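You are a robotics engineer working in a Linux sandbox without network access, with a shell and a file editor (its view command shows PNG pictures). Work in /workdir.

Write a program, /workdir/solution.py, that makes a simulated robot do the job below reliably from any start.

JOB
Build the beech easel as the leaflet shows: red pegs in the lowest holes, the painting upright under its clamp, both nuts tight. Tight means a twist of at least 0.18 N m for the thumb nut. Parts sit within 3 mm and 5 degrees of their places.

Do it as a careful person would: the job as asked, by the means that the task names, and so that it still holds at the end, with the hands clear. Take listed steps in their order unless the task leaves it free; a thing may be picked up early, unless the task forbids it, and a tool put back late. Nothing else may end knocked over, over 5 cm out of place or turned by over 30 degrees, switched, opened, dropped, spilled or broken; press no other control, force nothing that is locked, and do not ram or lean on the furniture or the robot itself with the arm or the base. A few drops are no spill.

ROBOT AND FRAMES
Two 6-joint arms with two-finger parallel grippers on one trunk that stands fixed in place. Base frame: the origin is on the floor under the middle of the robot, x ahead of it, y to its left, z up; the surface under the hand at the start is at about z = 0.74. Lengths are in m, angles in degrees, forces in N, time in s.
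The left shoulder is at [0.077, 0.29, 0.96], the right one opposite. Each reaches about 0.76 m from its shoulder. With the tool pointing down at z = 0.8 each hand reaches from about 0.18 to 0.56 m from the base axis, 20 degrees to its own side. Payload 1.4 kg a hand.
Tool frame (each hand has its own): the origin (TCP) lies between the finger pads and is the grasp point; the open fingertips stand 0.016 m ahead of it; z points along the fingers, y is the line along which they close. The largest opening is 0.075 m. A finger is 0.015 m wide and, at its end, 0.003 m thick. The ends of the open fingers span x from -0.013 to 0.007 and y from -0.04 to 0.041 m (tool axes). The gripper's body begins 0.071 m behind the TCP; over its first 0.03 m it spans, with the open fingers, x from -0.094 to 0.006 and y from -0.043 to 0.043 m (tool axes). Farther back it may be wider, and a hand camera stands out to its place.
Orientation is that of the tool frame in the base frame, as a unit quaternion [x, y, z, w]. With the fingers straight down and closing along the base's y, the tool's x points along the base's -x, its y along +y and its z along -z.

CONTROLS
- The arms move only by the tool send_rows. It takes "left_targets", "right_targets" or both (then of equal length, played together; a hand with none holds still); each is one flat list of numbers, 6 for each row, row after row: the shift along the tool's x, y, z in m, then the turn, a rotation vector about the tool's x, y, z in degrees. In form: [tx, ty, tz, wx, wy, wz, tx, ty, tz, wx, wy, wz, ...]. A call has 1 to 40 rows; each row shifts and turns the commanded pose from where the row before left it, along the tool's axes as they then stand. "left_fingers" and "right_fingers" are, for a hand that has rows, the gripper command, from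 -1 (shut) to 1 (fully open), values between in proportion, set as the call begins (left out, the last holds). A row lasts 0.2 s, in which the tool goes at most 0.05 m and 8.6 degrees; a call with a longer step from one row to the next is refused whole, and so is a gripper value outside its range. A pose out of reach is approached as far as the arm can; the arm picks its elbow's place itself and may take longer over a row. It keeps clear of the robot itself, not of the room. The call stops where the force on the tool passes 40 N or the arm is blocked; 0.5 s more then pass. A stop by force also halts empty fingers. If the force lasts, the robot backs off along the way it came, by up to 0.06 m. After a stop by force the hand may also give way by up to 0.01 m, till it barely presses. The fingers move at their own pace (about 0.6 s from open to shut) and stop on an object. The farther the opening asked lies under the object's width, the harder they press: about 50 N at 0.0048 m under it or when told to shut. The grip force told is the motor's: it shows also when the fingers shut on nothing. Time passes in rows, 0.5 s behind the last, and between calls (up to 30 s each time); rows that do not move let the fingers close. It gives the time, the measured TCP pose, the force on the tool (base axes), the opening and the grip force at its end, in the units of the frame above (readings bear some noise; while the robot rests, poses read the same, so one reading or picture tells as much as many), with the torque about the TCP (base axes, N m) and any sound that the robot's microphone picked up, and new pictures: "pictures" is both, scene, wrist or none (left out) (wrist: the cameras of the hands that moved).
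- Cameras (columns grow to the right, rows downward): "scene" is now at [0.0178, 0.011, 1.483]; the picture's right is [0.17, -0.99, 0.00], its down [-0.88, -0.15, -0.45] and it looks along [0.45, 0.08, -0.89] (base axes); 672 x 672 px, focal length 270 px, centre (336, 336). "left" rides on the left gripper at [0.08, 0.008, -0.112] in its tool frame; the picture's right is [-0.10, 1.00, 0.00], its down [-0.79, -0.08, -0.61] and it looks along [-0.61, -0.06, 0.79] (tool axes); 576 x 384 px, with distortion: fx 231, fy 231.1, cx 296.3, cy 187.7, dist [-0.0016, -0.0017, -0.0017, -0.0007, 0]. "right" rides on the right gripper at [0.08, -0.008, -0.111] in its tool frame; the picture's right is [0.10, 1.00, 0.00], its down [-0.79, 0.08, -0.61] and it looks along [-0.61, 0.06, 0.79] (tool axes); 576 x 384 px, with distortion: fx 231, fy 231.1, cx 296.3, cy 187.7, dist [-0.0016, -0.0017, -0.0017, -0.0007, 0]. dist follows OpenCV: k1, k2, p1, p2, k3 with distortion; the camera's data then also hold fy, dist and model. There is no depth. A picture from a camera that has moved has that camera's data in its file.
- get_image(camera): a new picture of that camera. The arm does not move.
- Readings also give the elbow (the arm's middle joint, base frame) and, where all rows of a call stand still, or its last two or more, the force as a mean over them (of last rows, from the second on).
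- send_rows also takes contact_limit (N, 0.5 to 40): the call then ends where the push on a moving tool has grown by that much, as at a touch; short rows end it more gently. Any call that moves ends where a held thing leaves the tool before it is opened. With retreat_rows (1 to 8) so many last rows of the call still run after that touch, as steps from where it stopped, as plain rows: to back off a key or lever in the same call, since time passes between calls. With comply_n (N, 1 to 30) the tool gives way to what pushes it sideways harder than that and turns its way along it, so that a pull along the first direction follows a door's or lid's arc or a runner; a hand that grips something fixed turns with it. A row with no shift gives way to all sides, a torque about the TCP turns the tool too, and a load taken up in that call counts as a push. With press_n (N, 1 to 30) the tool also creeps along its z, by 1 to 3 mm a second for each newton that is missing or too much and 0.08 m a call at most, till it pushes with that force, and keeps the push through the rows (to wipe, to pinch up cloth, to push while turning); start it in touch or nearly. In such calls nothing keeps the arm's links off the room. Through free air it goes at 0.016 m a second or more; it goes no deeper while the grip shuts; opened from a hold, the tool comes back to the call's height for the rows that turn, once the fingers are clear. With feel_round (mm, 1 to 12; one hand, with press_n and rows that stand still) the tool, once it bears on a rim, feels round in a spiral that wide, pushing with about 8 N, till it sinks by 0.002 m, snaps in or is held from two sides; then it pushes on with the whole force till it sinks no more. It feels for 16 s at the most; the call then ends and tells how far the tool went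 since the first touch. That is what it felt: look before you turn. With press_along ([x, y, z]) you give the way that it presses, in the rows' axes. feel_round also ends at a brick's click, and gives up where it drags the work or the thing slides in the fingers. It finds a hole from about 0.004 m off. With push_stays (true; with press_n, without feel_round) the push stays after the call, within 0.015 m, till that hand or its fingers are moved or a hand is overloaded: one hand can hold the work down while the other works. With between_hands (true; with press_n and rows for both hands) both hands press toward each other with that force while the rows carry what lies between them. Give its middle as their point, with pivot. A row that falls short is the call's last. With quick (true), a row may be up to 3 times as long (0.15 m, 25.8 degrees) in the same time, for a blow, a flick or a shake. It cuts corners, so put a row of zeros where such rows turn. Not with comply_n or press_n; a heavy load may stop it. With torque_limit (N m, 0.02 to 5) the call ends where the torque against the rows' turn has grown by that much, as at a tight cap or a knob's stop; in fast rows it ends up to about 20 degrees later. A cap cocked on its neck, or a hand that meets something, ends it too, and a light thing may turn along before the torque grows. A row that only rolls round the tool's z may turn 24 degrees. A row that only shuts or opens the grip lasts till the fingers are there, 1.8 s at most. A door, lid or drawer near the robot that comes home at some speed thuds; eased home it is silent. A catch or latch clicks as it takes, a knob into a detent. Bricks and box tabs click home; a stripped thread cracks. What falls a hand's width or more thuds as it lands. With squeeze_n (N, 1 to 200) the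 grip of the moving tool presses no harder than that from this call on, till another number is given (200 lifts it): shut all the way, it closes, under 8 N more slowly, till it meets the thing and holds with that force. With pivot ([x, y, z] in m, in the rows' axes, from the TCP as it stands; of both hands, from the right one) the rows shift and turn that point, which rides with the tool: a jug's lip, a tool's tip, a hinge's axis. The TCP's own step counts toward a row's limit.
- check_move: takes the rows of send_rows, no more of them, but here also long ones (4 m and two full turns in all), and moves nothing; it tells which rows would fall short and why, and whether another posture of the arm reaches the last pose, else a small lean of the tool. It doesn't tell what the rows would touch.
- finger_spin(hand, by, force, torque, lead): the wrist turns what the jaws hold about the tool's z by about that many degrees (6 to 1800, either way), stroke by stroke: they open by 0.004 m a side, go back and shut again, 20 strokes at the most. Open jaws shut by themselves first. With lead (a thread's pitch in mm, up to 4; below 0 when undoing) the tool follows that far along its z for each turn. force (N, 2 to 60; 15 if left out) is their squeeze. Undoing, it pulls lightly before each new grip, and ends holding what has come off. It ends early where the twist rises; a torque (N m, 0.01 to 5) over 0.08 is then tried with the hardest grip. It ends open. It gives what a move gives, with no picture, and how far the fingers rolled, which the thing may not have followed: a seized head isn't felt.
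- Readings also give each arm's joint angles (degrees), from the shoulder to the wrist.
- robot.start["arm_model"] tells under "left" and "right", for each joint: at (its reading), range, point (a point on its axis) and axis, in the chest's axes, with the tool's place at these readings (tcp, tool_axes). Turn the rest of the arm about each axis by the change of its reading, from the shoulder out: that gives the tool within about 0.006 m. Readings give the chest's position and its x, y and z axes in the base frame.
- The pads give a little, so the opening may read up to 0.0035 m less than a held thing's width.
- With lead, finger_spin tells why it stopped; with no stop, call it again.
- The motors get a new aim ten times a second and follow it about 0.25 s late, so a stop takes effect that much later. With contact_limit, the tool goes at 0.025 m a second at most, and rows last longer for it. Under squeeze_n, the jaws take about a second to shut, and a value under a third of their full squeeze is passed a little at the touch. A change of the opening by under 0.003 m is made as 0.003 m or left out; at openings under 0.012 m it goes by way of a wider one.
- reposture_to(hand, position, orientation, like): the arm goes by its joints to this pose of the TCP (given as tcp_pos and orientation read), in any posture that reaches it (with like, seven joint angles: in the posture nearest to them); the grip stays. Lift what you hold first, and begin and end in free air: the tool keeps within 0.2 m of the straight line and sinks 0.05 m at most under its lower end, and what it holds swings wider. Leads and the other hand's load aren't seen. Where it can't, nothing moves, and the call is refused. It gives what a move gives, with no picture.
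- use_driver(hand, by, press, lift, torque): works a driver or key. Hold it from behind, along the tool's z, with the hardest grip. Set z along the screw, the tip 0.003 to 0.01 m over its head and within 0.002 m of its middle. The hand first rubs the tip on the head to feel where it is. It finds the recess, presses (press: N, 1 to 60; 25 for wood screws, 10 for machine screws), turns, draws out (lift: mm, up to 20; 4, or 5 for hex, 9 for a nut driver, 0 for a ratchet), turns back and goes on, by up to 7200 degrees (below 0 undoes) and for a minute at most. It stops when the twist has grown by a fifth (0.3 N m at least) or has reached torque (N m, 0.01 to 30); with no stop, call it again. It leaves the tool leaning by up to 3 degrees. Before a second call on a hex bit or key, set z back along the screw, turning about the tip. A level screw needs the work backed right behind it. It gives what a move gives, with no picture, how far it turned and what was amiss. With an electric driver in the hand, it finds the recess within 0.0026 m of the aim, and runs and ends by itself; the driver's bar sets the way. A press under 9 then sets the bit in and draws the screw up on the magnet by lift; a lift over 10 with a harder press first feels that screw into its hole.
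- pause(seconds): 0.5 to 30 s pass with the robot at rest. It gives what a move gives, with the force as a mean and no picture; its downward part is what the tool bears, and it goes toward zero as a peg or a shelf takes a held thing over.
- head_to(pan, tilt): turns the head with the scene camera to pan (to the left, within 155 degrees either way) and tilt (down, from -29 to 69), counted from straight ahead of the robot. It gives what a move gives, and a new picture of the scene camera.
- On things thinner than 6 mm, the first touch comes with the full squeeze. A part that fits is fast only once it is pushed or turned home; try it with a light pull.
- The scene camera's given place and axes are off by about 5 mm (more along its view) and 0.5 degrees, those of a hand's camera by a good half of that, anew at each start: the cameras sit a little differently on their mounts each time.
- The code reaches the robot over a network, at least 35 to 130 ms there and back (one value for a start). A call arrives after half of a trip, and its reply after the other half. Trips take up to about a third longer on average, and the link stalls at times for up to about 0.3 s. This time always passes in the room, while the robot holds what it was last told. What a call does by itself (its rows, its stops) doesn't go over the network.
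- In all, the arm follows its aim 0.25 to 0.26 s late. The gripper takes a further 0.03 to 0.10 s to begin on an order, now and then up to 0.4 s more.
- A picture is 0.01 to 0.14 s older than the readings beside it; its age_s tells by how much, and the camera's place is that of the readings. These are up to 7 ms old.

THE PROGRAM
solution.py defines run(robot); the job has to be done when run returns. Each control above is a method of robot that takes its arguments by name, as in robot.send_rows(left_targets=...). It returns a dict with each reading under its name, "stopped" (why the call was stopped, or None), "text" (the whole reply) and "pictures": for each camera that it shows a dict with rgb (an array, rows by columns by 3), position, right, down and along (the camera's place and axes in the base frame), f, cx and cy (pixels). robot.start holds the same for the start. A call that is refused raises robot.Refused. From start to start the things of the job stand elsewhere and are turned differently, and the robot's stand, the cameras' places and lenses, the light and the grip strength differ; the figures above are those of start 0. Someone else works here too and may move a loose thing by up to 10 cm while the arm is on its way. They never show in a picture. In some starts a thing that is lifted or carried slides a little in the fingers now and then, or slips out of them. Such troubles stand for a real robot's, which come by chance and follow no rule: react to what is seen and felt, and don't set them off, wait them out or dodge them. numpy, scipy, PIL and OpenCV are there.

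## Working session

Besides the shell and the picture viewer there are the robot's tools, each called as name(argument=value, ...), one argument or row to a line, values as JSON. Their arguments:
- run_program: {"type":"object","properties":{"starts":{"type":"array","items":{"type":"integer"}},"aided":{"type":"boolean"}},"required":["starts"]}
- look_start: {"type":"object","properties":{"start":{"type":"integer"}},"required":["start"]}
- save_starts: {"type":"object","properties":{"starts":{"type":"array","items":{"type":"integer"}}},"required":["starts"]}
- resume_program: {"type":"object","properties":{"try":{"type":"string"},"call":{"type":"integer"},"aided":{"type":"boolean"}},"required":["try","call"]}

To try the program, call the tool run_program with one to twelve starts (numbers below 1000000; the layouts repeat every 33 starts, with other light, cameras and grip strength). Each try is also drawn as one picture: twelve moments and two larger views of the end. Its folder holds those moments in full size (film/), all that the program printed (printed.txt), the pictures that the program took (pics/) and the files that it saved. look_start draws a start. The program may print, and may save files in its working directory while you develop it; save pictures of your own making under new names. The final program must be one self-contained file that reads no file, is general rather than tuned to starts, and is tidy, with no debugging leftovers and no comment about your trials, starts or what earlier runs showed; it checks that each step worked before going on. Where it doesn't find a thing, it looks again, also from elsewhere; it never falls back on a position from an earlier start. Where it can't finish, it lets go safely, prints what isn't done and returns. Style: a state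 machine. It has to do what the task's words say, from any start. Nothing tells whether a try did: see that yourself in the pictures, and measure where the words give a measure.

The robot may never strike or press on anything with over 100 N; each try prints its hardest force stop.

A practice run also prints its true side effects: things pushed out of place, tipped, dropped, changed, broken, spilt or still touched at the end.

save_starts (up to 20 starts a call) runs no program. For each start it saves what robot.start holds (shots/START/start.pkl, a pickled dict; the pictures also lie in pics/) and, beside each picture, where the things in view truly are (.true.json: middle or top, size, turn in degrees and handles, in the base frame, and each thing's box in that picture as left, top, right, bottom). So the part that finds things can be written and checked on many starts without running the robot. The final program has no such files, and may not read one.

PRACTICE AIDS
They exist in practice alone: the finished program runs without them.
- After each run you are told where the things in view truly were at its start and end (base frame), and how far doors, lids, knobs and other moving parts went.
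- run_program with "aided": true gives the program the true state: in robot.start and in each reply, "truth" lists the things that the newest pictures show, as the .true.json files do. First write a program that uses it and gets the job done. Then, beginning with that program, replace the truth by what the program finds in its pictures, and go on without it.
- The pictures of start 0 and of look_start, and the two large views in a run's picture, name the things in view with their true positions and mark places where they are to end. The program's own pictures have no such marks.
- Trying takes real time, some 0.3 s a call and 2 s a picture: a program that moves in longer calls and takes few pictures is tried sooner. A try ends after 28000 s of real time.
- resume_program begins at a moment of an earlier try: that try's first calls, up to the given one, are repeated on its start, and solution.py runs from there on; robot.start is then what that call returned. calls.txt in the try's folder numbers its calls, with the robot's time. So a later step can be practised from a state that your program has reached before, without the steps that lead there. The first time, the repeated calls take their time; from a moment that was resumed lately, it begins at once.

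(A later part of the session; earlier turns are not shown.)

```bash
cd /workdir/dev; cat finder.py
```

```text
# ---------------------------------------------------------------- finding things on the table
# A surface's looks are its red, green and blue as shares of the table's, on top faces and on sides.

LOOKS_OF = {'table': [(1, 1, 1), (1, 1, 1)], 'unknown': [(1.5, 0.9, 0.65), (1.5, 1.1, 1.0)],
            'beech': [(2.05, 1.05, 0.63), (1.1, 0.58, 0.35)], 'walnut': [(1.3, 0.62, 0.47), (0.6, 0.31, 0.25)],
            'red': [(1.7, 0.52, 0.42), (1.3, 0.42, 0.34)], 'black': [(0.58, 0.42, 0.41), (0.3, 0.26, 0.26)],
            'hole': [(0.6, 0.3, 0.15), (0.6, 0.3, 0.15)], 'brass': [(1.4, 0.7, 0.28), (1.2, 0.6, 0.25)],
            'steel': [(1.15, 0.89, 0.88), (0.68, 0.68, 0.68)], 'mirror': [(1.15, 0.89, 0.88), (0.68, 0.68, 0.68)],
            'canvas': [(2.3, 1.66, 1.52), (1.65, 1.24, 1.12)],
            'meadow': [(0.9, 0.8, 0.45), (0.7, 0.62, 0.36)], 'trees': [(1.8, 1.45, 1.35), (1.4, 1.13, 1.05)],
            'sky': [(2.3, 1.75, 1.7), (1.8, 1.38, 1.33)]}
MARGIN = 14
TO_TINT = np.float32([[0.25, 0.5, 0.25], [1.0, 0, -1.0], [1.2, -2.4, 1.2]]).T
TINTS = (np.float32([LOOKS_OF[name] for name in SURFACES]) - 1) @ TO_TINT


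def ways_up(kind):
    """The directions that may point up when a part lies on the table, the usual one first."""
    if kind.round:
        return [(0, 0, 1), (0, 1, 0), (0, 0, -1), (0, 0.956, 0.29), (0, 0.69, 0.72)][:5 if kind.name == 'nut' else 2]
    size = kind.shape.hi - kind.shape.lo
    axes = [tuple(np.eye(3)[k] * s + 0.0) for k in (2, 0, 1) for s in (1, -1) if size[k] < 0.105]
    kept = [upward_axis(kind.rest)]
    for up in axes:
        if (np.abs(kind.spins[:, :3, :3] @ up - np.array(kept)[:, None]).max(-1) > 0.01).all():
            kept.append(up)
    return kept


@functools.cache
def probes_of(name, up):
    """Points on the top faces of a lying part, their surfaces, and points on the table around it."""
    kind, T = KINDS[name], resting(KINDS[name], up)
    line = np.arange(-kind.shape.radius - 0.008, kind.shape.radius + 0.008, MM)
    floor = np.stack(np.broadcast_arrays(line[:, None], line, TABLE_Z), -1)
    eye = np.array([0, 0, 20.0])
    distance, _, surface, owner = cast([(kind.shape, T)], eye, unit(floor.reshape(-1, 3) - eye))
    inside = (owner == 0).reshape(floor.shape[:2]).astype(np.uint8)
    within, beyond = [cv2.distanceTransform(mask, cv2.DIST_L2, 5).ravel() for mask in (inside, 1 - inside)]
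    random = np.random.default_rng(0)
    top, around = [random.permutation(np.nonzero(mask)[0])[:count]
                   for mask, count in ((within > 2, 64), (np.abs(beyond - 5) < 1, 40))]
    points = floor.reshape(-1, 3).copy()
    points[top, 2] = eye[2] - distance[top]
    return points[top], surface[top], points[around]


def distance_to(mask):
    return cv2.distanceTransform(np.uint8(mask == 0), cv2.DIST_L2, 5) * CELL


def hull_of(mask):
    filled = np.zeros(mask.shape, np.uint8)
    return (cv2.fillConvexPoly(filled, cv2.convexHull(cv2.findNonZero(np.uint8(mask))), 1) if mask.any() else filled) > 0


class TopView:
    """A picture laid flat on the table's plane; what known things hide is left out."""

    def __init__(self, picture, camera, things, balls, table):
        self.eye = eye = camera[:3, 3]
        self.rays = unit(MAP - eye)
        seen = apply(inv(camera), MAP)
        pixels = picture.project(seen)
        self.in_view = picture.inside(pixels) & (seen[..., 2] > 0.3 * norm(seen))
        hidden = np.zeros(MAP.shape[:2], np.uint8)
        for shape, T in things:
            window, _, _, covered = self.render(shape, T)
            hidden[window] |= covered
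        for ball in balls[balls[:, 2] < eye[2] - 0.1]:
            radius = (ball[3] + 0.02) * (eye[2] - TABLE_Z) / (eye[2] - ball[2]) / CELL
            cv2.circle(hidden, tuple(int(v) for v in self.cells(ball[:3])[::-1]), int(radius), 1, -1)
        self.visible = self.in_view & (cv2.dilate(hidden, np.ones((3, 3))) == 0)
        rgb = picture.sample(pixels) + picture.dark
        hue = np.log(rgb[..., :1] / rgb[..., 1:]).sum(-1)
        known = self.visible & (table > 0.01)
        usual = np.percentile(hue[known], 35) if known.any() else 0.0
        self.bare = self.visible & (np.abs(hue - usual) < 0.25)
        rgb = rgb / self.shade(rgb.mean(-1))[..., None]
        weighted = cv2.resize(np.dstack([rgb, np.ones_like(hue)]) * self.bare[..., None], None, None, 0.125, 0.125, cv2.INTER_AREA)
        weighted = cv2.resize(cv2.GaussianBlur(weighted, (0, 0), 3) + 0.01 * weighted.mean((0, 1)) + 1e-9, hue.shape[::-1])
        self.tint = cv2.GaussianBlur((rgb * weighted[..., 3:] / weighted[..., :3] - 1) @ TO_TINT, (0, 0), 0.8)
        self.visible &= (distance_to(hull_of(distance_to(~self.bare) > 0.015)) < 0.015) | (table > 0.01)
        self.padded = np.pad(np.dstack([self.tint, np.ones_like(hue)]) * self.visible[..., None], [(MARGIN, MARGIN)] * 2 + [(0, 0)])
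        self.focal, self.likeness = picture.f[0], {}
        self.near_table = self.visible & (distance_to(distance_to(self.bare) > 0.1) > 0.1)

    def shade(self, brightness):
        """The share of the light that the robot's body leaves to the bare table just before it."""
        bare = self.bare & (np.abs(MAP[..., 1]) < 0.41)
        lit, shade = bare & (np.abs(MAP[..., 0] - 0.27) < 0.03), np.ones(bare.shape, np.float32)
        for row in np.nonzero((MAP[:, 0, 0] < 0.24) & (bare.sum(1) > 25) & (lit.sum() > 300))[0]:
            share = np.median(brightness[row, bare[row]]) / np.median(brightness[lit])
            shade[row, bare[row]] = np.interp(share, (0.25, 0.7, 0.85), (0.25, 0.7, 1))
        return shade

    def cells(self, points):
        """Where points appear on the map."""
        scale = (self.eye[2] - TABLE_Z) / np.maximum(self.eye[2] - points[..., 2:], 0.01)
        return (self.eye[:2] + (points[..., :2] - self.eye[:2]) * scale - MAP[0, 0, :2]) / CELL

    def render(self, shape, T):
        """The window of the map around a thing, and in it: its surfaces, its sides, and its outline filled."""
        cells = self.cells(apply(T, corners(np.c_[shape.lo, shape.hi].ravel())))
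        low, high = [np.clip(v, 0, MAP.shape[:2]).astype(int) for v in (cells.min(0) - 4, cells.max(0) + 5)]
        window = slice(low[0], high[0]), slice(low[1], high[1])
        rays = self.rays[window]
        _, normal, surface, owner = cast([(shape, T)], self.eye, rays.reshape(-1, 3))
        return window, *[a.reshape(rays.shape[:2]) for a in (surface, normal[:, 2] < 0.7, owner == 0)]

    def like(self, surface):
        """How much each cell looks like the top of a surface; where it is hidden, nothing speaks for or against."""
        if surface not in self.likeness:
            least = [0.3, 0.1, 0.1] if TINTS[surface, 0].any() else [0.5, 0.25, 0.25]
            width = np.maximum(0.4 * norm(TINTS[surface, 0]), np.float32(least))
            like = np.exp(-0.5 * np.square((self.tint - TINTS[surface, 0]) / width).sum(-1))
            self.likeness[surface] = np.where(self.visible, like, np.float32(0.35))
        return self.likeness[surface]

    def score(self, probes, places, count=None):
        """A quick rating of places (x, y, turn in rad) by the first so many probes."""
        def lookup(surface, points):
            cos, sin = np.cos(places[:, 2:]), np.sin(places[:, 2:])
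            x, y, z = np.float32(points.T)
            scale = np.float32((self.eye[2] - TABLE_Z) / (self.eye[2] - z) / CELL)
            eye, origin = np.float32(self.eye), np.float32((self.eye - MAP[0, 0]) / CELL)
            return cv2.remap(self.like(surface), (places[:, 1:2] - eye[1] + sin * x + cos * y) * scale + origin[1],
                             (places[:, :1] - eye[0] + cos * x - sin * y) * scale + origin[0], cv2.INTER_LINEAR)

        top, surfaces, around = [p[:count] for p in probes]
        raised = around + UP * (probes[0][:, 2].max() - TABLE_Z)
        inside = sum(lookup(s, top[surfaces == s]).sum(1) for s in np.unique(surfaces)) / len(top)
        return inside * (0.4 + 0.6 * np.maximum(*[lookup(SURFACE_ID['table'], p) for p in (around, raised)]).mean(1))

    def proposals(self, kind, up):
        """The likeliest poses of a part that lies with some axis up."""
        probes = top, surfaces, _ = probes_of(kind.name, up)
        surface, size = np.bincount(surfaces).argmax(), norm(top[:, :2]).max()
        turns = np.zeros(1) if kind.round and abs(up[2]) == 1 else steps(0, 2 * math.pi, 0.005 / size)[1:]
        cells = MAP[::2, ::2][((self.like(surface) > 0.3) & self.near_table)[::2, ::2]]
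        random = np.random.default_rng(0)
        cells, places = random.permutation(cells)[:4000], []
        for anchor in top[surfaces == surface][:2]:
            spot = self.eye + (cells - self.eye) * (self.eye[2] - anchor[2]) / (self.eye[2] - TABLE_Z)
            middle = spot[:, None, :2] - apply(rz(np.degrees(turns)), anchor)[:, :2]
            places.append(np.dstack([middle, np.broadcast_to(turns, middle.shape[:2])]).reshape(-1, 3))
        places = np.float32(np.vstack(places))
        for count, kept in ((6, 20000), (None, 3000)) if len(places) else ():
            scores = np.concatenate([self.score(probes, some, count) for some in np.array_split(places, len(places) // 20000 + 1)])
            places = places[np.argsort(-scores)[:kept]]
        poses = []
        while len(places) and len(poses) < 20:
            best = places[0]
            places = places[(norm(places[:, :2] - best[:2]) > max(0.6 * size, 0.02)) | (np.abs(np.cos(places[:, 2] - best[2])) < 0.8)]
            for width in (0.003, 0.0015, 0.0007):
                tried = np.float32(np.vstack([best, best + random.normal(0, width, (80, 3)) * [1, 1, (len(turns) > 1) / size]]))
                best = tried[self.score(probes, tried).argmax()]
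            for turn in (0, 180)[:len(turns)]:
                poses.append(self.centred(kind, shift(*best[:2]) @ rz(math.degrees(best[2]) + turn) @ resting(kind, up)))
        return poses

    def paint(self, kind, T):
        """The window around a part, its outline filled, and the tints that it should give there."""
        window, surface, side, covered = self.render(kind.shape, T)
        tints = TINTS[surface, side.astype(int)] * covered[..., None]
        blur = math.hypot(0.8, 0.5 * norm(T[:3, 3] - self.eye) / self.focal / CELL)
        return window, covered, cv2.GaussianBlur(tints, (0, 0), blur) if covered.any() else tints

    def centred(self, kind, T):
        """The pose shifted on the table to where the part explains most."""
        window, covered, wanted = self.paint(kind, T)
        if not covered.any():
            return T
        wide = tuple(slice(w.start, w.stop + 2 * MARGIN) for w in window)
        gain = cv2.matchTemplate(self.padded[wide], np.dstack([2 * wanted, -0.7 * np.square(wanted).sum(-1)]), cv2.TM_CCORR)
        gain = cv2.resize(gain, None, None, 5, 5, cv2.INTER_CUBIC)
        move = ((np.array(np.unravel_index(gain.argmax(), gain.shape)) - 2) / 5 - MARGIN) * CELL
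        return shift(*move * (self.eye[2] - T[2, 3] - 0.01) / (self.eye[2] - TABLE_Z)) @ T

    def aligned(self, kind, T):
        """The pose turned a little on the table to where the part explains most."""
        poses = about(apply(T, kind.shape.middle), rz(np.arange(-15, 16, 5))) @ T
        return max((self.centred(kind, pose) for pose in poses), key=lambda pose: self.rate(kind, pose)[0])

    def rate(self, kind, T):
        """How much of the picture a part at a pose explains, that as a share of its due, and its share in sight."""
        window, covered, wanted = self.paint(kind, T)
        visible = self.visible[window]
        if (covered & visible).sum() < 10:
            return 0.0, 0.0, 0.0
        near = visible & (cv2.dilate(np.uint8(covered), np.ones((3, 3))) > 0)
        weight = [0.35 if kind.shape.surface == 'steel' else 1, 1, 1]
        tint, wanted = self.tint[window][near] * weight, wanted[near] * weight
        rest = np.square(tint - wanted).sum()
        return np.square(tint).sum() - rest, 1 - rest / np.square(wanted).sum(), visible[covered].mean()

    def turned_round(self, kind, T):
        """Whether a part explains the picture better when it lies in the same place the other way round."""
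        turned = about(apply(T, kind.shape.middle), rz(180)) @ T
        if gap(turned, T @ kind.spins)[1].min() < 10:
            return False
        turned = self.centred(kind, turned)
        return self.cover(kind, turned)[self.cover(kind, T)].mean() > 0.6 and self.rate(kind, turned)[0] > 1.02 * self.rate(kind, T)[0]

    def cover(self, kind, T):
        window, _, _, covered = self.render(kind.shape, T)
        mask = np.zeros(MAP.shape[:2], bool)
        mask[window] = covered
        return mask


class Finder:
    """Finds the parts, the table's free top and the other things on it."""
    LIKELY = {'beech': 0.84, 'walnut': 0.8, 'red': 0.7, 'black': 0.86, 'canvas': 0.7, 'steel': 0.5}

    def __init__(self, world):
        self.world = world

    def view(self, picture, camera, without=()):
        world = self.world
        things = [(shape, T) for shape, T, frame in world.scenery()[1:] if frame not in without] + [(PLATE, SAME)]
        balls = [whole_arm(hand, world.tools[hand].angles()) for hand in HANDS if hand != camera]
        return TopView(picture, world.cameras[camera].pose(), things, np.vstack(balls), world.table)

    def check(self, picture, camera, parts, strict=False):
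        """Counts as lost those of some loose parts whose places are in sight and do not show them."""
        view = self.view(picture, camera, parts)
        for part in parts:
            gain, quality, in_sight = view.rate(part.kind, part.pose())
            if in_sight > 0.5 and unit(view.eye - part.middle())[2] > 0.55:
                least = self.LIKELY[part.kind.shape.surface] - (0.05 if strict else 0.35)
                part.found = gain > 0 and quality > least or self.world.support.get(part, 0) > 0.65
                part.found &= not (strict and view.turned_round(part.kind, part.pose()))

    def review(self, picture, camera, part):
        """Decides from close by which way up a round part has come to lie."""
        world, kind, middle, options = self.world, part.kind, part.middle(), []
        eye = world.cameras[camera].pose()[:3, 3]
        for up in ways_up(kind):
            for turn in np.arange(0, 360, 360 if abs(up[2]) == 1 else 30):
                T = rz(turn) @ resting(kind, up)
                spot = eye + (middle - eye) * (eye[2] - apply(T, kind.shape.middle)[2]) / (eye[2] - middle[2])
                part.lay(shift(*spot[:2]) @ T, on_table(3, 10 * (abs(up[2]) < 1)))
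                fit = world.fit(picture, camera, [part])
                options.append((fit.support[part] + 0.05 * (up[2] == 1), part.nominal, part.spread, fit))
        rating, T, doubt, fit = max(options, key=lambda option: option[0])
        part.lay(T, doubt)
        fit.accept()
        part.found, part.upset = rating > 0.3, rating < 0.6

    def lost(self):
        return [part for part in self.world.parts if not part.found]

    def find(self, picture, camera):
        """Gives the lost parts the places that explain the picture best; tells whether any was found."""
        lost, view, options = self.lost(), self.view(picture, camera), []
        for kind in dict.fromkeys(part.kind for part in lost):
            upset = any(part.upset for part in lost if part.kind is kind)
            for k, up in enumerate(ways_up(kind)[:None if upset else 1]):
                for T in view.proposals(kind, up):
                    gain, quality, in_sight = view.rate(kind, T)
                    if -0.15 < quality - self.LIKELY[kind.shape.surface] < 0 and not kind.round:
                        T = view.aligned(kind, T)
                        gain, quality, in_sight = view.rate(kind, T)
                    if quality > self.LIKELY[kind.shape.surface] and in_sight > 0.55 and self.possible(kind, T, quality):
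                        options.append((gain * quality ** 4 * (1 - 0.05 * (k > 0)), quality, kind, T))
        taken = np.zeros(MAP.shape[:2], bool)
        for _, quality, kind, T in sorted(options, key=lambda option: -option[0]):
            part, cover = next(part for part in lost if part.kind is kind), view.cover(kind, T)
            if taken[cover].mean() < 0.3 and not part.found:
                taken |= cover
                part.lay(T, on_table(2.5, 0 if kind.round and abs(T[2, 2]) > 0.9 else 0.15 / kind.shape.radius))
                part.shy = camera != 'scene'
                part.quality = quality
        return taken.any()

    def possible(self, kind, T, quality):
        """Whether a part can lie at a pose: not far off, and not within the other things on the table unless it is plain to see."""
        middle, plain = apply(T, kind.shape.middle), quality > 0.95 and not kind.round
        return middle[0] < 0.78 and (plain or self.world.furniture.clearance(np.r_[middle, 0][None, None])[0] > 0)

    def map_table(self, picture):
        """Takes the table's bare top as free room, and what else stands on it as obstacles."""
        world = self.world
        view = self.view(picture, 'scene', world.parts)
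        free = view.bare.copy()
        for part in world.parts:
            if part.found:
                free |= cv2.dilate(view.cover(part.kind, part.pose()).astype(np.uint8), np.ones((5, 5))) > 0
        free = cv2.morphologyEx(free.astype(np.uint8), cv2.MORPH_OPEN, np.ones((3, 3)))
        labels = cv2.connectedComponents(free)[1]
        free = (labels == np.bincount(labels[world.table > 0], minlength=2)[1:].argmax() + 1).astype(np.uint8)
        free = cv2.morphologyEx(free, cv2.MORPH_CLOSE, np.ones((7, 7)))
        world.table = distance_to(free == 0) - distance_to(free)
        others = cv2.morphologyEx(((free == 0) & hull_of(free) & view.visible).astype(np.uint8), cv2.MORPH_OPEN, np.ones((9, 9)))
        if self.lost():
            _, labels, sizes, _ = cv2.connectedComponentsWithStats(others)
            others &= sizes[labels, cv2.CC_STAT_AREA] > 0.02 / CELL ** 2
        world.furniture = Obstacles()
        for column in range(0, MAP.shape[1], 20):
            rows = np.nonzero(others[:, column:column + 20].any(1))[0]
            if len(rows):
                self.add_obstacle(view, free[:, column:column + 20].all(1), rows[0], column)

    def add_obstacle(self, view, free, row, column):
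        """A stepped block from where a thing stands, as high as the strip of the table that it hides allows."""
        (near, right, _), behind = MAP[row, column], np.nonzero(free[row:])[0]
        depth = behind[0] * CELL if len(behind) else 0.4
        height = min((view.eye[2] - TABLE_Z) * depth / (near + depth - view.eye[0]), 0.28)
        boxes = [[(near + k * 0.035, near + min(depth, 0.25)), (right, right + 20 * CELL), (0, min(0.095 * (k + 1), height))]
                 for k in range(math.ceil(height / 0.095))]
        self.world.furniture.add(shift(z=TABLE_Z), np.array(boxes))
```

```bash
cd /workdir/dev; cat arms.py world.py
```

```text
# ---------------------------------------------------------------- moving the arms
# Moves are planned in true joint angles. The aim that is sent leads each joint by what its friction holds it back.

def eased(count):
    share = np.arange(1, count + 1) / count
    return share - 0.8 * np.sin(2 * math.pi * share) / (2 * math.pi)


def within(axes, shift_mm, turn_degrees):
    """A tolerance along and about the axes of a pose."""
    return np.kron(np.eye(2), axes[:3, :3].T) / spread(shift_mm, turn_degrees)[:, None]


class Arms:
    ROW = np.array([0.046, 8.0])
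    SAG = np.array([0.0, -0.13, -0.17, 0.0, 0.0, 0.0])
    SCATTER = np.array([0.11, 0.28, 0.24, 0.11, 0.08, 0.08])
    LEAST_STEP = np.array([0.18, 0.5, 0.4, 0.13, 0.11, 0.11])
    STIFFNESS = np.array([50.0, 60.0, 80.0, 20.0, 10.0, 10.0])

    def __init__(self, robot, world):
        self.robot, self.world = robot, world
        self.aim = {hand: world.tools[hand].readings for hand in HANDS}
        self.learned = {hand: np.zeros((2, 6)) for hand in HANDS}

    def call(self, control, **arguments):
        try:
            reply = getattr(self.robot, control)(**arguments)
        except self.robot.Refused as refusal:
            raise Trouble(f'{control} was refused: {refusal}') from refusal
        self.world.read(reply)
        return reply

    def readings(self, hand):
        return self.world.tools[hand].readings

    def send(self, hand, aims, opening=None, pictures='none', **options):
        """Plays aims (in the readings' angles) as rows and gives the last reply."""
        poses = [fk(hand, self.aim[hand])]
        for aim in np.clip(aims, LIMITS[:, 0] + 0.7, LIMITS[:, 1] - 0.7):
            for count in itertools.count(1):
                P = fk(hand, np.linspace(self.aim[hand], aim, count + 1))
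                if (np.transpose(gap(P[:-1], P[1:])) <= self.ROW).all():
                    break
            poses += list(P[1:])
            self.aim[hand] = aim
        rows = twist(np.array(poses[:-1]), np.array(poses[1:])) * np.repeat([1, math.degrees(1)], 3)
        if opening is not None:
            options[hand + '_fingers'] = float(np.clip(2 * opening / FULL_OPENING - 1, -1, 1))
        for first in range(0, len(rows), 40):
            options[hand + '_targets'] = np.round(rows[first:first + 40], 9).ravel().tolist()
            reply = self.call('send_rows', pictures=pictures if first + 40 >= len(rows) else 'none', **options)
            if reply['stopped'] or 'out of reach' in reply['text']:
                self.aim[hand] = self.readings(hand)
                raise Trouble(f'the {hand} arm stopped: {reply["stopped"] or "out of reach"}')
        return reply

    @staticmethod
    def friction(q):
        return np.array([0.5, 1.15 + 0.96 * math.sin(math.radians(q[1])), 1.05, 1.22, 1.14, 0.82])

    def lead(self, hand, way):
        """The aims that take the joints through true angles; where they end, and which way each moved last."""
        way = np.asarray(way) - self.world.tools[hand].offset()
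        if not (np.abs(way - np.clip(way, *LIMITS.T)) < 3).all():
            raise Trouble(f'the {hand} arm cannot reach there')
        place, sense, aims = self.readings(hand), np.zeros(6, int), []
        self.learned[hand] *= math.exp(-norm(way[-1] - place) / 80)
        for q in way:
            moves = np.abs(q - place) > 0.1
            sense, place = np.where(moves, np.sign(q - place).astype(int), sense), np.where(moves, q, place)
            aims.append(place + self.SAG + sense * (self.friction(q) + self.learned[hand][sense.clip(0), range(6)]))
        return aims, place, sense

    def follow(self, hand, way, rest=2, learn=True, **options):
        """Goes through true joint angles, one set a row, and rests there."""
        start, learned, (aims, place, sense) = self.readings(hand), self.learned[hand], self.lead(hand, way)
        reply = self.send(hand, aims + [aims[-1]] * rest + [place + self.SAG], **options)
        if learn:
            short = sense * (place - self.readings(hand))
            learned[sense.clip(0), range(6)] += np.where(np.abs(self.readings(hand) - start) > 0.15, 0.6, 0.4) * short
            np.clip(learned, -0.5 * self.friction(place), 0.8 * self.friction(place), out=learned)
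        return reply

    def levers(self, hand, point):
        """What one degree of each joint does at a point that rides with the tool, as twists (6x6)."""
        J = joint_twists(hand, self.world.tools[hand].angles())
        J[:3] += np.cross(J[3:].T, point).T
        return J * math.radians(1)

    def nudge(self, hand, pose, tolerance, point):
        """The small move of a few joints that best brings the tool to a pose, or None if there is no gain.

        The tolerance is a matrix that turns an error (a twist about the point, in the base's axes) into a cost.
        """
        tool = self.world.tools[hand]
        J = tolerance @ self.levers(hand, point)
        wanted = tolerance @ twist(SAME, inv(at(point)) @ pose @ inv(tool.pose()) @ at(point))
        options = [(wanted @ wanted - 1.0, None)]
        for count in range(1, 7):
            for joints in map(list, itertools.combinations(range(6), count)):
                change = np.zeros(6)
                change[joints] = np.linalg.lstsq(J[:, joints], wanted, rcond=None)[0]
                change = np.sign(change) * np.maximum(np.abs(change), self.LEAST_STEP)
                cost = np.square(J @ change - wanted).sum() + np.square(J * self.SCATTER)[:, joints].sum()
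                options.append((cost, change))
        return min(options, key=lambda option: option[0])[1]

    def settle(self, hand, pose, tolerance, point=None, tries=4, **options):
        """Nudges the tool toward a pose until it is near enough, or so many times."""
        tool = self.world.tools[hand]
        for _ in range(tries):
            if gap(tool.pose(), pose)[1] > 3.5:
                self.glide(hand, pose, stride=0.003, swing=1.2, learn=False, **options)
                continue
            change = self.nudge(hand, pose, tolerance, pose[:3, 3] if point is None else point)
            if change is None:
                break
            count = math.ceil(np.abs(change).max() / 0.8)
            self.follow(hand, tool.angles() + np.outer(steps(0, count, 1)[1:] / count, change), rest=3, **options)

    def dip(self, hand, point, depth, **options):
        """Lowers a point that rides with the tool by turning the shoulder alone."""
        change = np.eye(6)[1] * -depth / self.levers(hand, point)[2, 1]
        way = self.world.tools[hand].angles() + np.outer(steps(0, 1, 0.2)[1:], change)
        return self.follow(hand, way, rest=3, learn=False, **options)

    def glide(self, hand, *poses, stride=0.02, swing=6.0, **options):
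        """Goes straight through true tool poses."""
        ends = (self.world.tools[hand].pose(),) + poses
        return self.follow(hand, ik(hand, np.vstack([line(A, B, stride, swing) for A, B in zip(ends, ends[1:])])), **options)

    def beyond(self, hand, q, force, point=None):
        """By how much the joints have to aim beyond their places to push with a force at a point or the TCP."""
        point = fk(hand, q)[:3, 3] if point is None else point
        return np.degrees(np.r_[force, np.cross(point, force)] @ joint_twists(hand, q) / self.STIFFNESS)

    def lean(self, hand, pose, point, force, **options):
        """Goes straight to a pose and on by as much as it takes to push with a force at a point."""
        tool = self.world.tools[hand]
        way = ik(hand, line(tool.pose(), pose, min(max(gap(tool.pose(), pose)[0] / 4, 0.001), 0.005), 1.0))
        return self.follow(hand, way + self.beyond(hand, tool.angles(), force, point) * eased(len(way))[:, None], learn=False, **options)

    def wipe(self, hand, way, point, press, along, beyond_goal):
        """Goes a way while bearing on a rim, then pushes along it ever harder until the point is at its goal.

        If the point has not dropped by then, the shoulder sinks while the other joints keep pushing.
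        """
        q, down = way[-1], -np.sign(self.levers(hand, point)[2, 1])
        bearing = self.beyond(hand, q, -press * UP, point)
        self.send(hand, self.lead(hand, way)[0] + bearing * np.minimum(np.arange(len(way)) / 4, 1)[:, None])
        for _ in range(9):
            if beyond_goal() @ along > -0.5 * MM:
                break
            self.send(hand, [self.aim[hand] + self.beyond(hand, q, 0.8 * along, point)])
        if beyond_goal()[2] > -2.5 * MM:
            sunk = self.readings(hand) + self.SAG + bearing + down * (self.friction(q) + 0.2)
            self.send(hand, np.linspace(self.aim[hand], np.where(np.arange(6) == 1, sunk, self.aim[hand]), 4)[1:])

    def travel(self, hand, space, goal, **options):
        """Goes round the obstacles to true joint angles, more slowly with a part in the hand."""
        tool, pace = self.world.tools[hand], self.ROW * ((0.5, 0.85) if self.world.held(hand) else (1, 1))
        path = space.path(tool.angles(), goal, tool.offset()) if np.isfinite(goal).all() else None
        if path is None:
            raise Trouble(f'no free way for the {hand} arm')
        way = []
        for a, b in zip(path, path[1:]):
            P = fk(hand, np.linspace(a, b, 11))
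            length = np.sum(gap(P[:-1], P[1:]), axis=1) / pace
            way += list(a + (b - a) * eased(int(1.8 * length.max()) + 2)[:, None])
        return self.follow(hand, way, **options)

    def relax(self, hand, **options):
        """Stops pushing: the aim comes back to where the joints are."""
        return self.send(hand, np.linspace(self.aim[hand], self.readings(hand) + self.SAG, 4)[1:], **options)

    def grip(self, hand, opening, **options):
        return self.send(hand, [self.aim[hand]] * 2, opening, **options)

    def rebase(self, hand):
        """Makes the aim exactly known again, unless the arms are too close together for that."""
        aim = self.readings(hand) + self.SAG
        T = fk(hand, aim)
        with contextlib.suppress(Trouble):
            self.call('reposture_to', hand=hand, position=T[:3, 3].tolist(),
                      orientation=Rotation.from_matrix(T[:3, :3]).as_quat().tolist(), like=np.insert(aim, 2, 0).tolist())
            self.aim[hand] = aim

# ---------------------------------------------------------------- the world as believed

CELL = 0.0025
MAP = np.stack(np.broadcast_arrays(np.arange(0.1, 1.0, CELL)[:, None], np.arange(-0.8, 0.8, CELL), TABLE_Z), -1)


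def read_pose(reply, hand):
    return at(reply[hand + '_tcp_pos'], Rotation.from_quat(reply[hand + '_orientation']).as_matrix())


def read_angles(reply, hand):
    """The six joint readings, with their rounding evened out by the read pose."""
    q = np.array(reply[hand + '_joint angles'])[[0, 1, 3, 4, 5, 6]]
    T, J = fk(hand, q), joint_twists(hand, q)
    J = np.vstack([T[:3, :3].T @ (J[:3] + np.cross(J[3:].T, T[:3, 3]).T), T[:3, :3].T @ J[3:]])
    weight = np.repeat([3.5, 0.9], 3)
    wanted = np.r_[twist(T, read_pose(reply, hand)) * weight, np.zeros(6)]
    return q + np.degrees(np.linalg.lstsq(np.vstack([J * weight[:, None], np.eye(6)]), wanted, rcond=None)[0])


class Part(Frame):
    """One part: loose on the table, in a hand or built in, once it has been found.

    It is `upset` if it may have tumbled, `shy` if only a hand's camera made it out, `sure` once its fit has been checked.
    """

    def __init__(self, belief, kind):
        super().__init__(belief)
        self.kind, self.seat, self.moves = kind, None, 0
        self.found = self.upset = self.shy = self.sure = False

    def lay(self, T, doubt):
        self.found, self.seat, self.sure = True, None, False
        self.fix(None, T, doubt, apply(T, self.kind.shape.middle))

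    def shape(self):
        """What the part looks like now: a soft one is thinner between the fingers."""
        return isinstance(self.parent, Tool) and self.kind.squashed or self.kind.shape

    def middle(self):
        return apply(self.pose(), self.kind.shape.middle)

    def play(self):
        """How far the part may be shifted unnoticed: in the fingers, on the table or in its seat."""
        if isinstance(self.parent, Tool):
            return spread((3, self.kind.give, 3), (self.kind.give, 5, self.kind.give))
        if self.parent:
            return 1.5 * self.kind.play if self.sure else spread(1.5, 2)
        return on_table(5, 0 if self.kind.round else 3)

    def loose(self):
        return self.found and self.seat is None and self.parent is None

    def overturned(self):
        return (self.kind.spins[:, :3, :3] @ upward_axis(self.pose()) @ upward_axis(self.kind.rest)).max() < 0.9

    def lose(self):
        """Notes that the part has got away, and may have tumbled."""
        self.lay(self.pose(), on_table(20, 20))
        self.found, self.upset = False, True


class World:
    def __init__(self, start):
        self.belief = Belief()
        self.tools = {hand: Tool(self.belief, hand, read_angles(start, hand)) for hand in HANDS}
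        self.opening = {hand: start[hand + '_opening'] for hand in HANDS}
        self.cameras = {'scene': Frame(self.belief)}
        for hand in HANDS:
            mount = inv(read_pose(start, hand)) @ Picture(start['pictures'][hand]).read_pose
            self.cameras[hand] = Frame(self.belief).fix(self.tools[hand], mount, spread(2.2, 0.3))
        self.parts = [Part(self.belief, kind) for kind in KINDS.values() for _ in kind.seats]
        self.sill = self.parts[0]
        self.furniture, self.support = Obstacles(), {}
        self.table = np.minimum(0.15 - np.abs(MAP[..., 0] - 0.48), 0.45 - np.abs(MAP[..., 1]))

    def table_room(self, points):
        """How far points lie within the edges of the table's free top."""
        cells = np.clip(np.rint((points - MAP[0, 0])[..., :2] / CELL), 0, np.subtract(self.table.shape, 1)).astype(int)
        return self.table[cells[..., 0], cells[..., 1]]

    def read(self, reply):
        for hand in HANDS:
            self.tools[hand].moved(read_angles(reply, hand))
            self.opening[hand] = reply[hand + '_opening']

    def aim_head(self, picture):
        self.cameras['scene'].fix(None, picture.read_pose, spread(5, 0.5))

    def jolt(self, drift):
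        """Notes that the easel has been dragged by about so much, and that its joints may have given."""
        drift = drift * [1, 1, 0]
        self.sill.nominal, self.sill.pivot = at(drift) @ self.sill.nominal, self.sill.pivot + drift
        self.sill.stir(on_table(2, 1.2))
        for part in self.parts[1:]:
            if part.seat is not None:
                self.belief.fade(part.slots, 0.7, 0.7 * part.kind.play)

    def swivel(self, point, degrees):
        """Notes that the easel may have turned by about so much round an upright axis through a point."""
        turn = np.zeros(len(self.belief.mean))
        turn[self.sill.slots] = np.r_[np.cross(UP, self.sill.pose()[:3, 3] - point), UP] * math.radians(degrees)
        self.belief.covariance = self.belief.covariance + np.outer(turn, turn)
        self.jolt(np.zeros(3))

    def free(self, part):
        """Whether a part lies by itself, so that someone may have moved it."""
        return part.loose() or part is self.sill and part.parent is None and all(p.seat is None for p in self.parts[1:])

    def held(self, hand):
        return next((part for part in self.parts if part.found and part.parent is self.tools[hand]), None)

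    def scenery(self):
        things = [(TABLE, shift(z=TABLE_Z), None)]
        things += [(part.shape(), part.pose(), part) for part in self.parts if part.found]
        for hand, tool in self.tools.items():
            T, pad = tool.pose(), shift(y=self.opening[hand] / 2)
            things += [(FINGER, T @ pad, tool), (FINGER, T @ MIRROR @ pad, tool), (PALM, T, None)]
        return things

    def fit(self, picture, camera, chosen, loosened=()):
        """Fits the chosen frames, allowing that some (frame, times its play) have been shifted."""
        covariance = self.belief.covariance
        for frame, scale in loosened:
            frame.stir(scale * frame.play())
        fit = Fit(picture, self.cameras[camera], self.scenery, chosen)
        self.belief.covariance = covariance
        return fit

    def misplaced(self, fit, share=0.2):
        """Whether less than a share shows of the easel, where much of it should be in view."""
        built = [part for part in fit.chosen if part.seat is not None]
        seen = sum(fit.seen[part] for part in built)
        return len(built) > 3 and seen > 60 and sum(fit.seen[part] * fit.support[part] for part in built) < share * seen

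    def relocate(self, picture, camera, fit):
        """Searches round about for an easel that has slid away; tells whether it was found."""
        mean = self.belief.mean
        for step in np.vstack([np.zeros(3), apply(rz(np.arange(0, 360, 60)), 0.025 * X)]):
            self.belief.mean = mean.copy()
            self.belief.mean[self.sill.slots[:3]] += step
            other = self.fit(picture, camera, fit.chosen, [(self.sill, 2.5)])
            self.belief.mean = other.mean
            found, self.belief.mean = self.sill.pose(), mean
            if not self.misplaced(other, 0.5) and other.total() > 1.5 * fit.total():
                self.sill.fix(None, found, on_table(2, 1))
                return True
        return False

    def look(self, picture, camera):
        """Learns from a picture; gives, for each part in view, the share of its edges that were found."""
        chosen = [part for part in self.parts if part.found]
        fit, loosened = self.fit(picture, camera, chosen), []
        if camera in HANDS and self.misplaced(fit) and self.relocate(picture, camera, fit):
            fit = self.fit(picture, camera, chosen)
        if camera in HANDS and fit.total() < 0.65 * sum(fit.seen.values()):
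            other = self.fit(picture, camera, chosen, [(self.tools[camera], 1)])
            if other.total() > 1.2 * fit.total() + 3:
                fit, loosened = other, [(self.tools[camera], 1)]
        eye = self.cameras[camera].pose()[:3, 3]
        edge_on = [part for part in chosen if part.kind.name == 'painting' and part.parent and abs(apply(inv(part.pose()), eye)[1]) < 0.03]
        for part, scale in itertools.product([part for part in chosen if part not in edge_on], (1, 3.5)):
            watched = scale == 1 and (part.parent and part.seat is None or part is self.sill)
            anchored = part.sure or part.loose() and part.kind.name != 'painting'
            if fit.seen[part] > 8 and fit.support[part] < (0.93 if watched else 0.5 if scale == 1 or not anchored else 0):
                other = self.fit(picture, camera, chosen, loosened + [(part, scale)])
                gain = other.total() - fit.total() - 0.5 * max(other.surprise() - fit.surprise(), 0)
                if gain > 2 + 0.04 * scale * fit.seen[part] and other.support[part] > 0.4:
                    fit, loosened = other, loosened + [(part, scale)]
        support = {part: fit.support[part] for part in chosen if fit.seen[part] > 8}
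        shown = self.held(OTHER[camera]) if camera in HANDS else None
        share = fit.support[shown] if fit.seen.get(shown, 0) > 3 else 1
        if min(support.values(), default=1) < 0.25:
            fit = self.fit(picture, camera, [part for part in chosen if support.get(part, 1) >= 0.25], loosened)
        fit.accept()
        if share < 0.35:
            fit = self.fit(picture, camera, [shown], [(shown, 1)])
            if fit.support[shown] > share + 0.22:
                fit.accept()
        self.support = support
        return support
```

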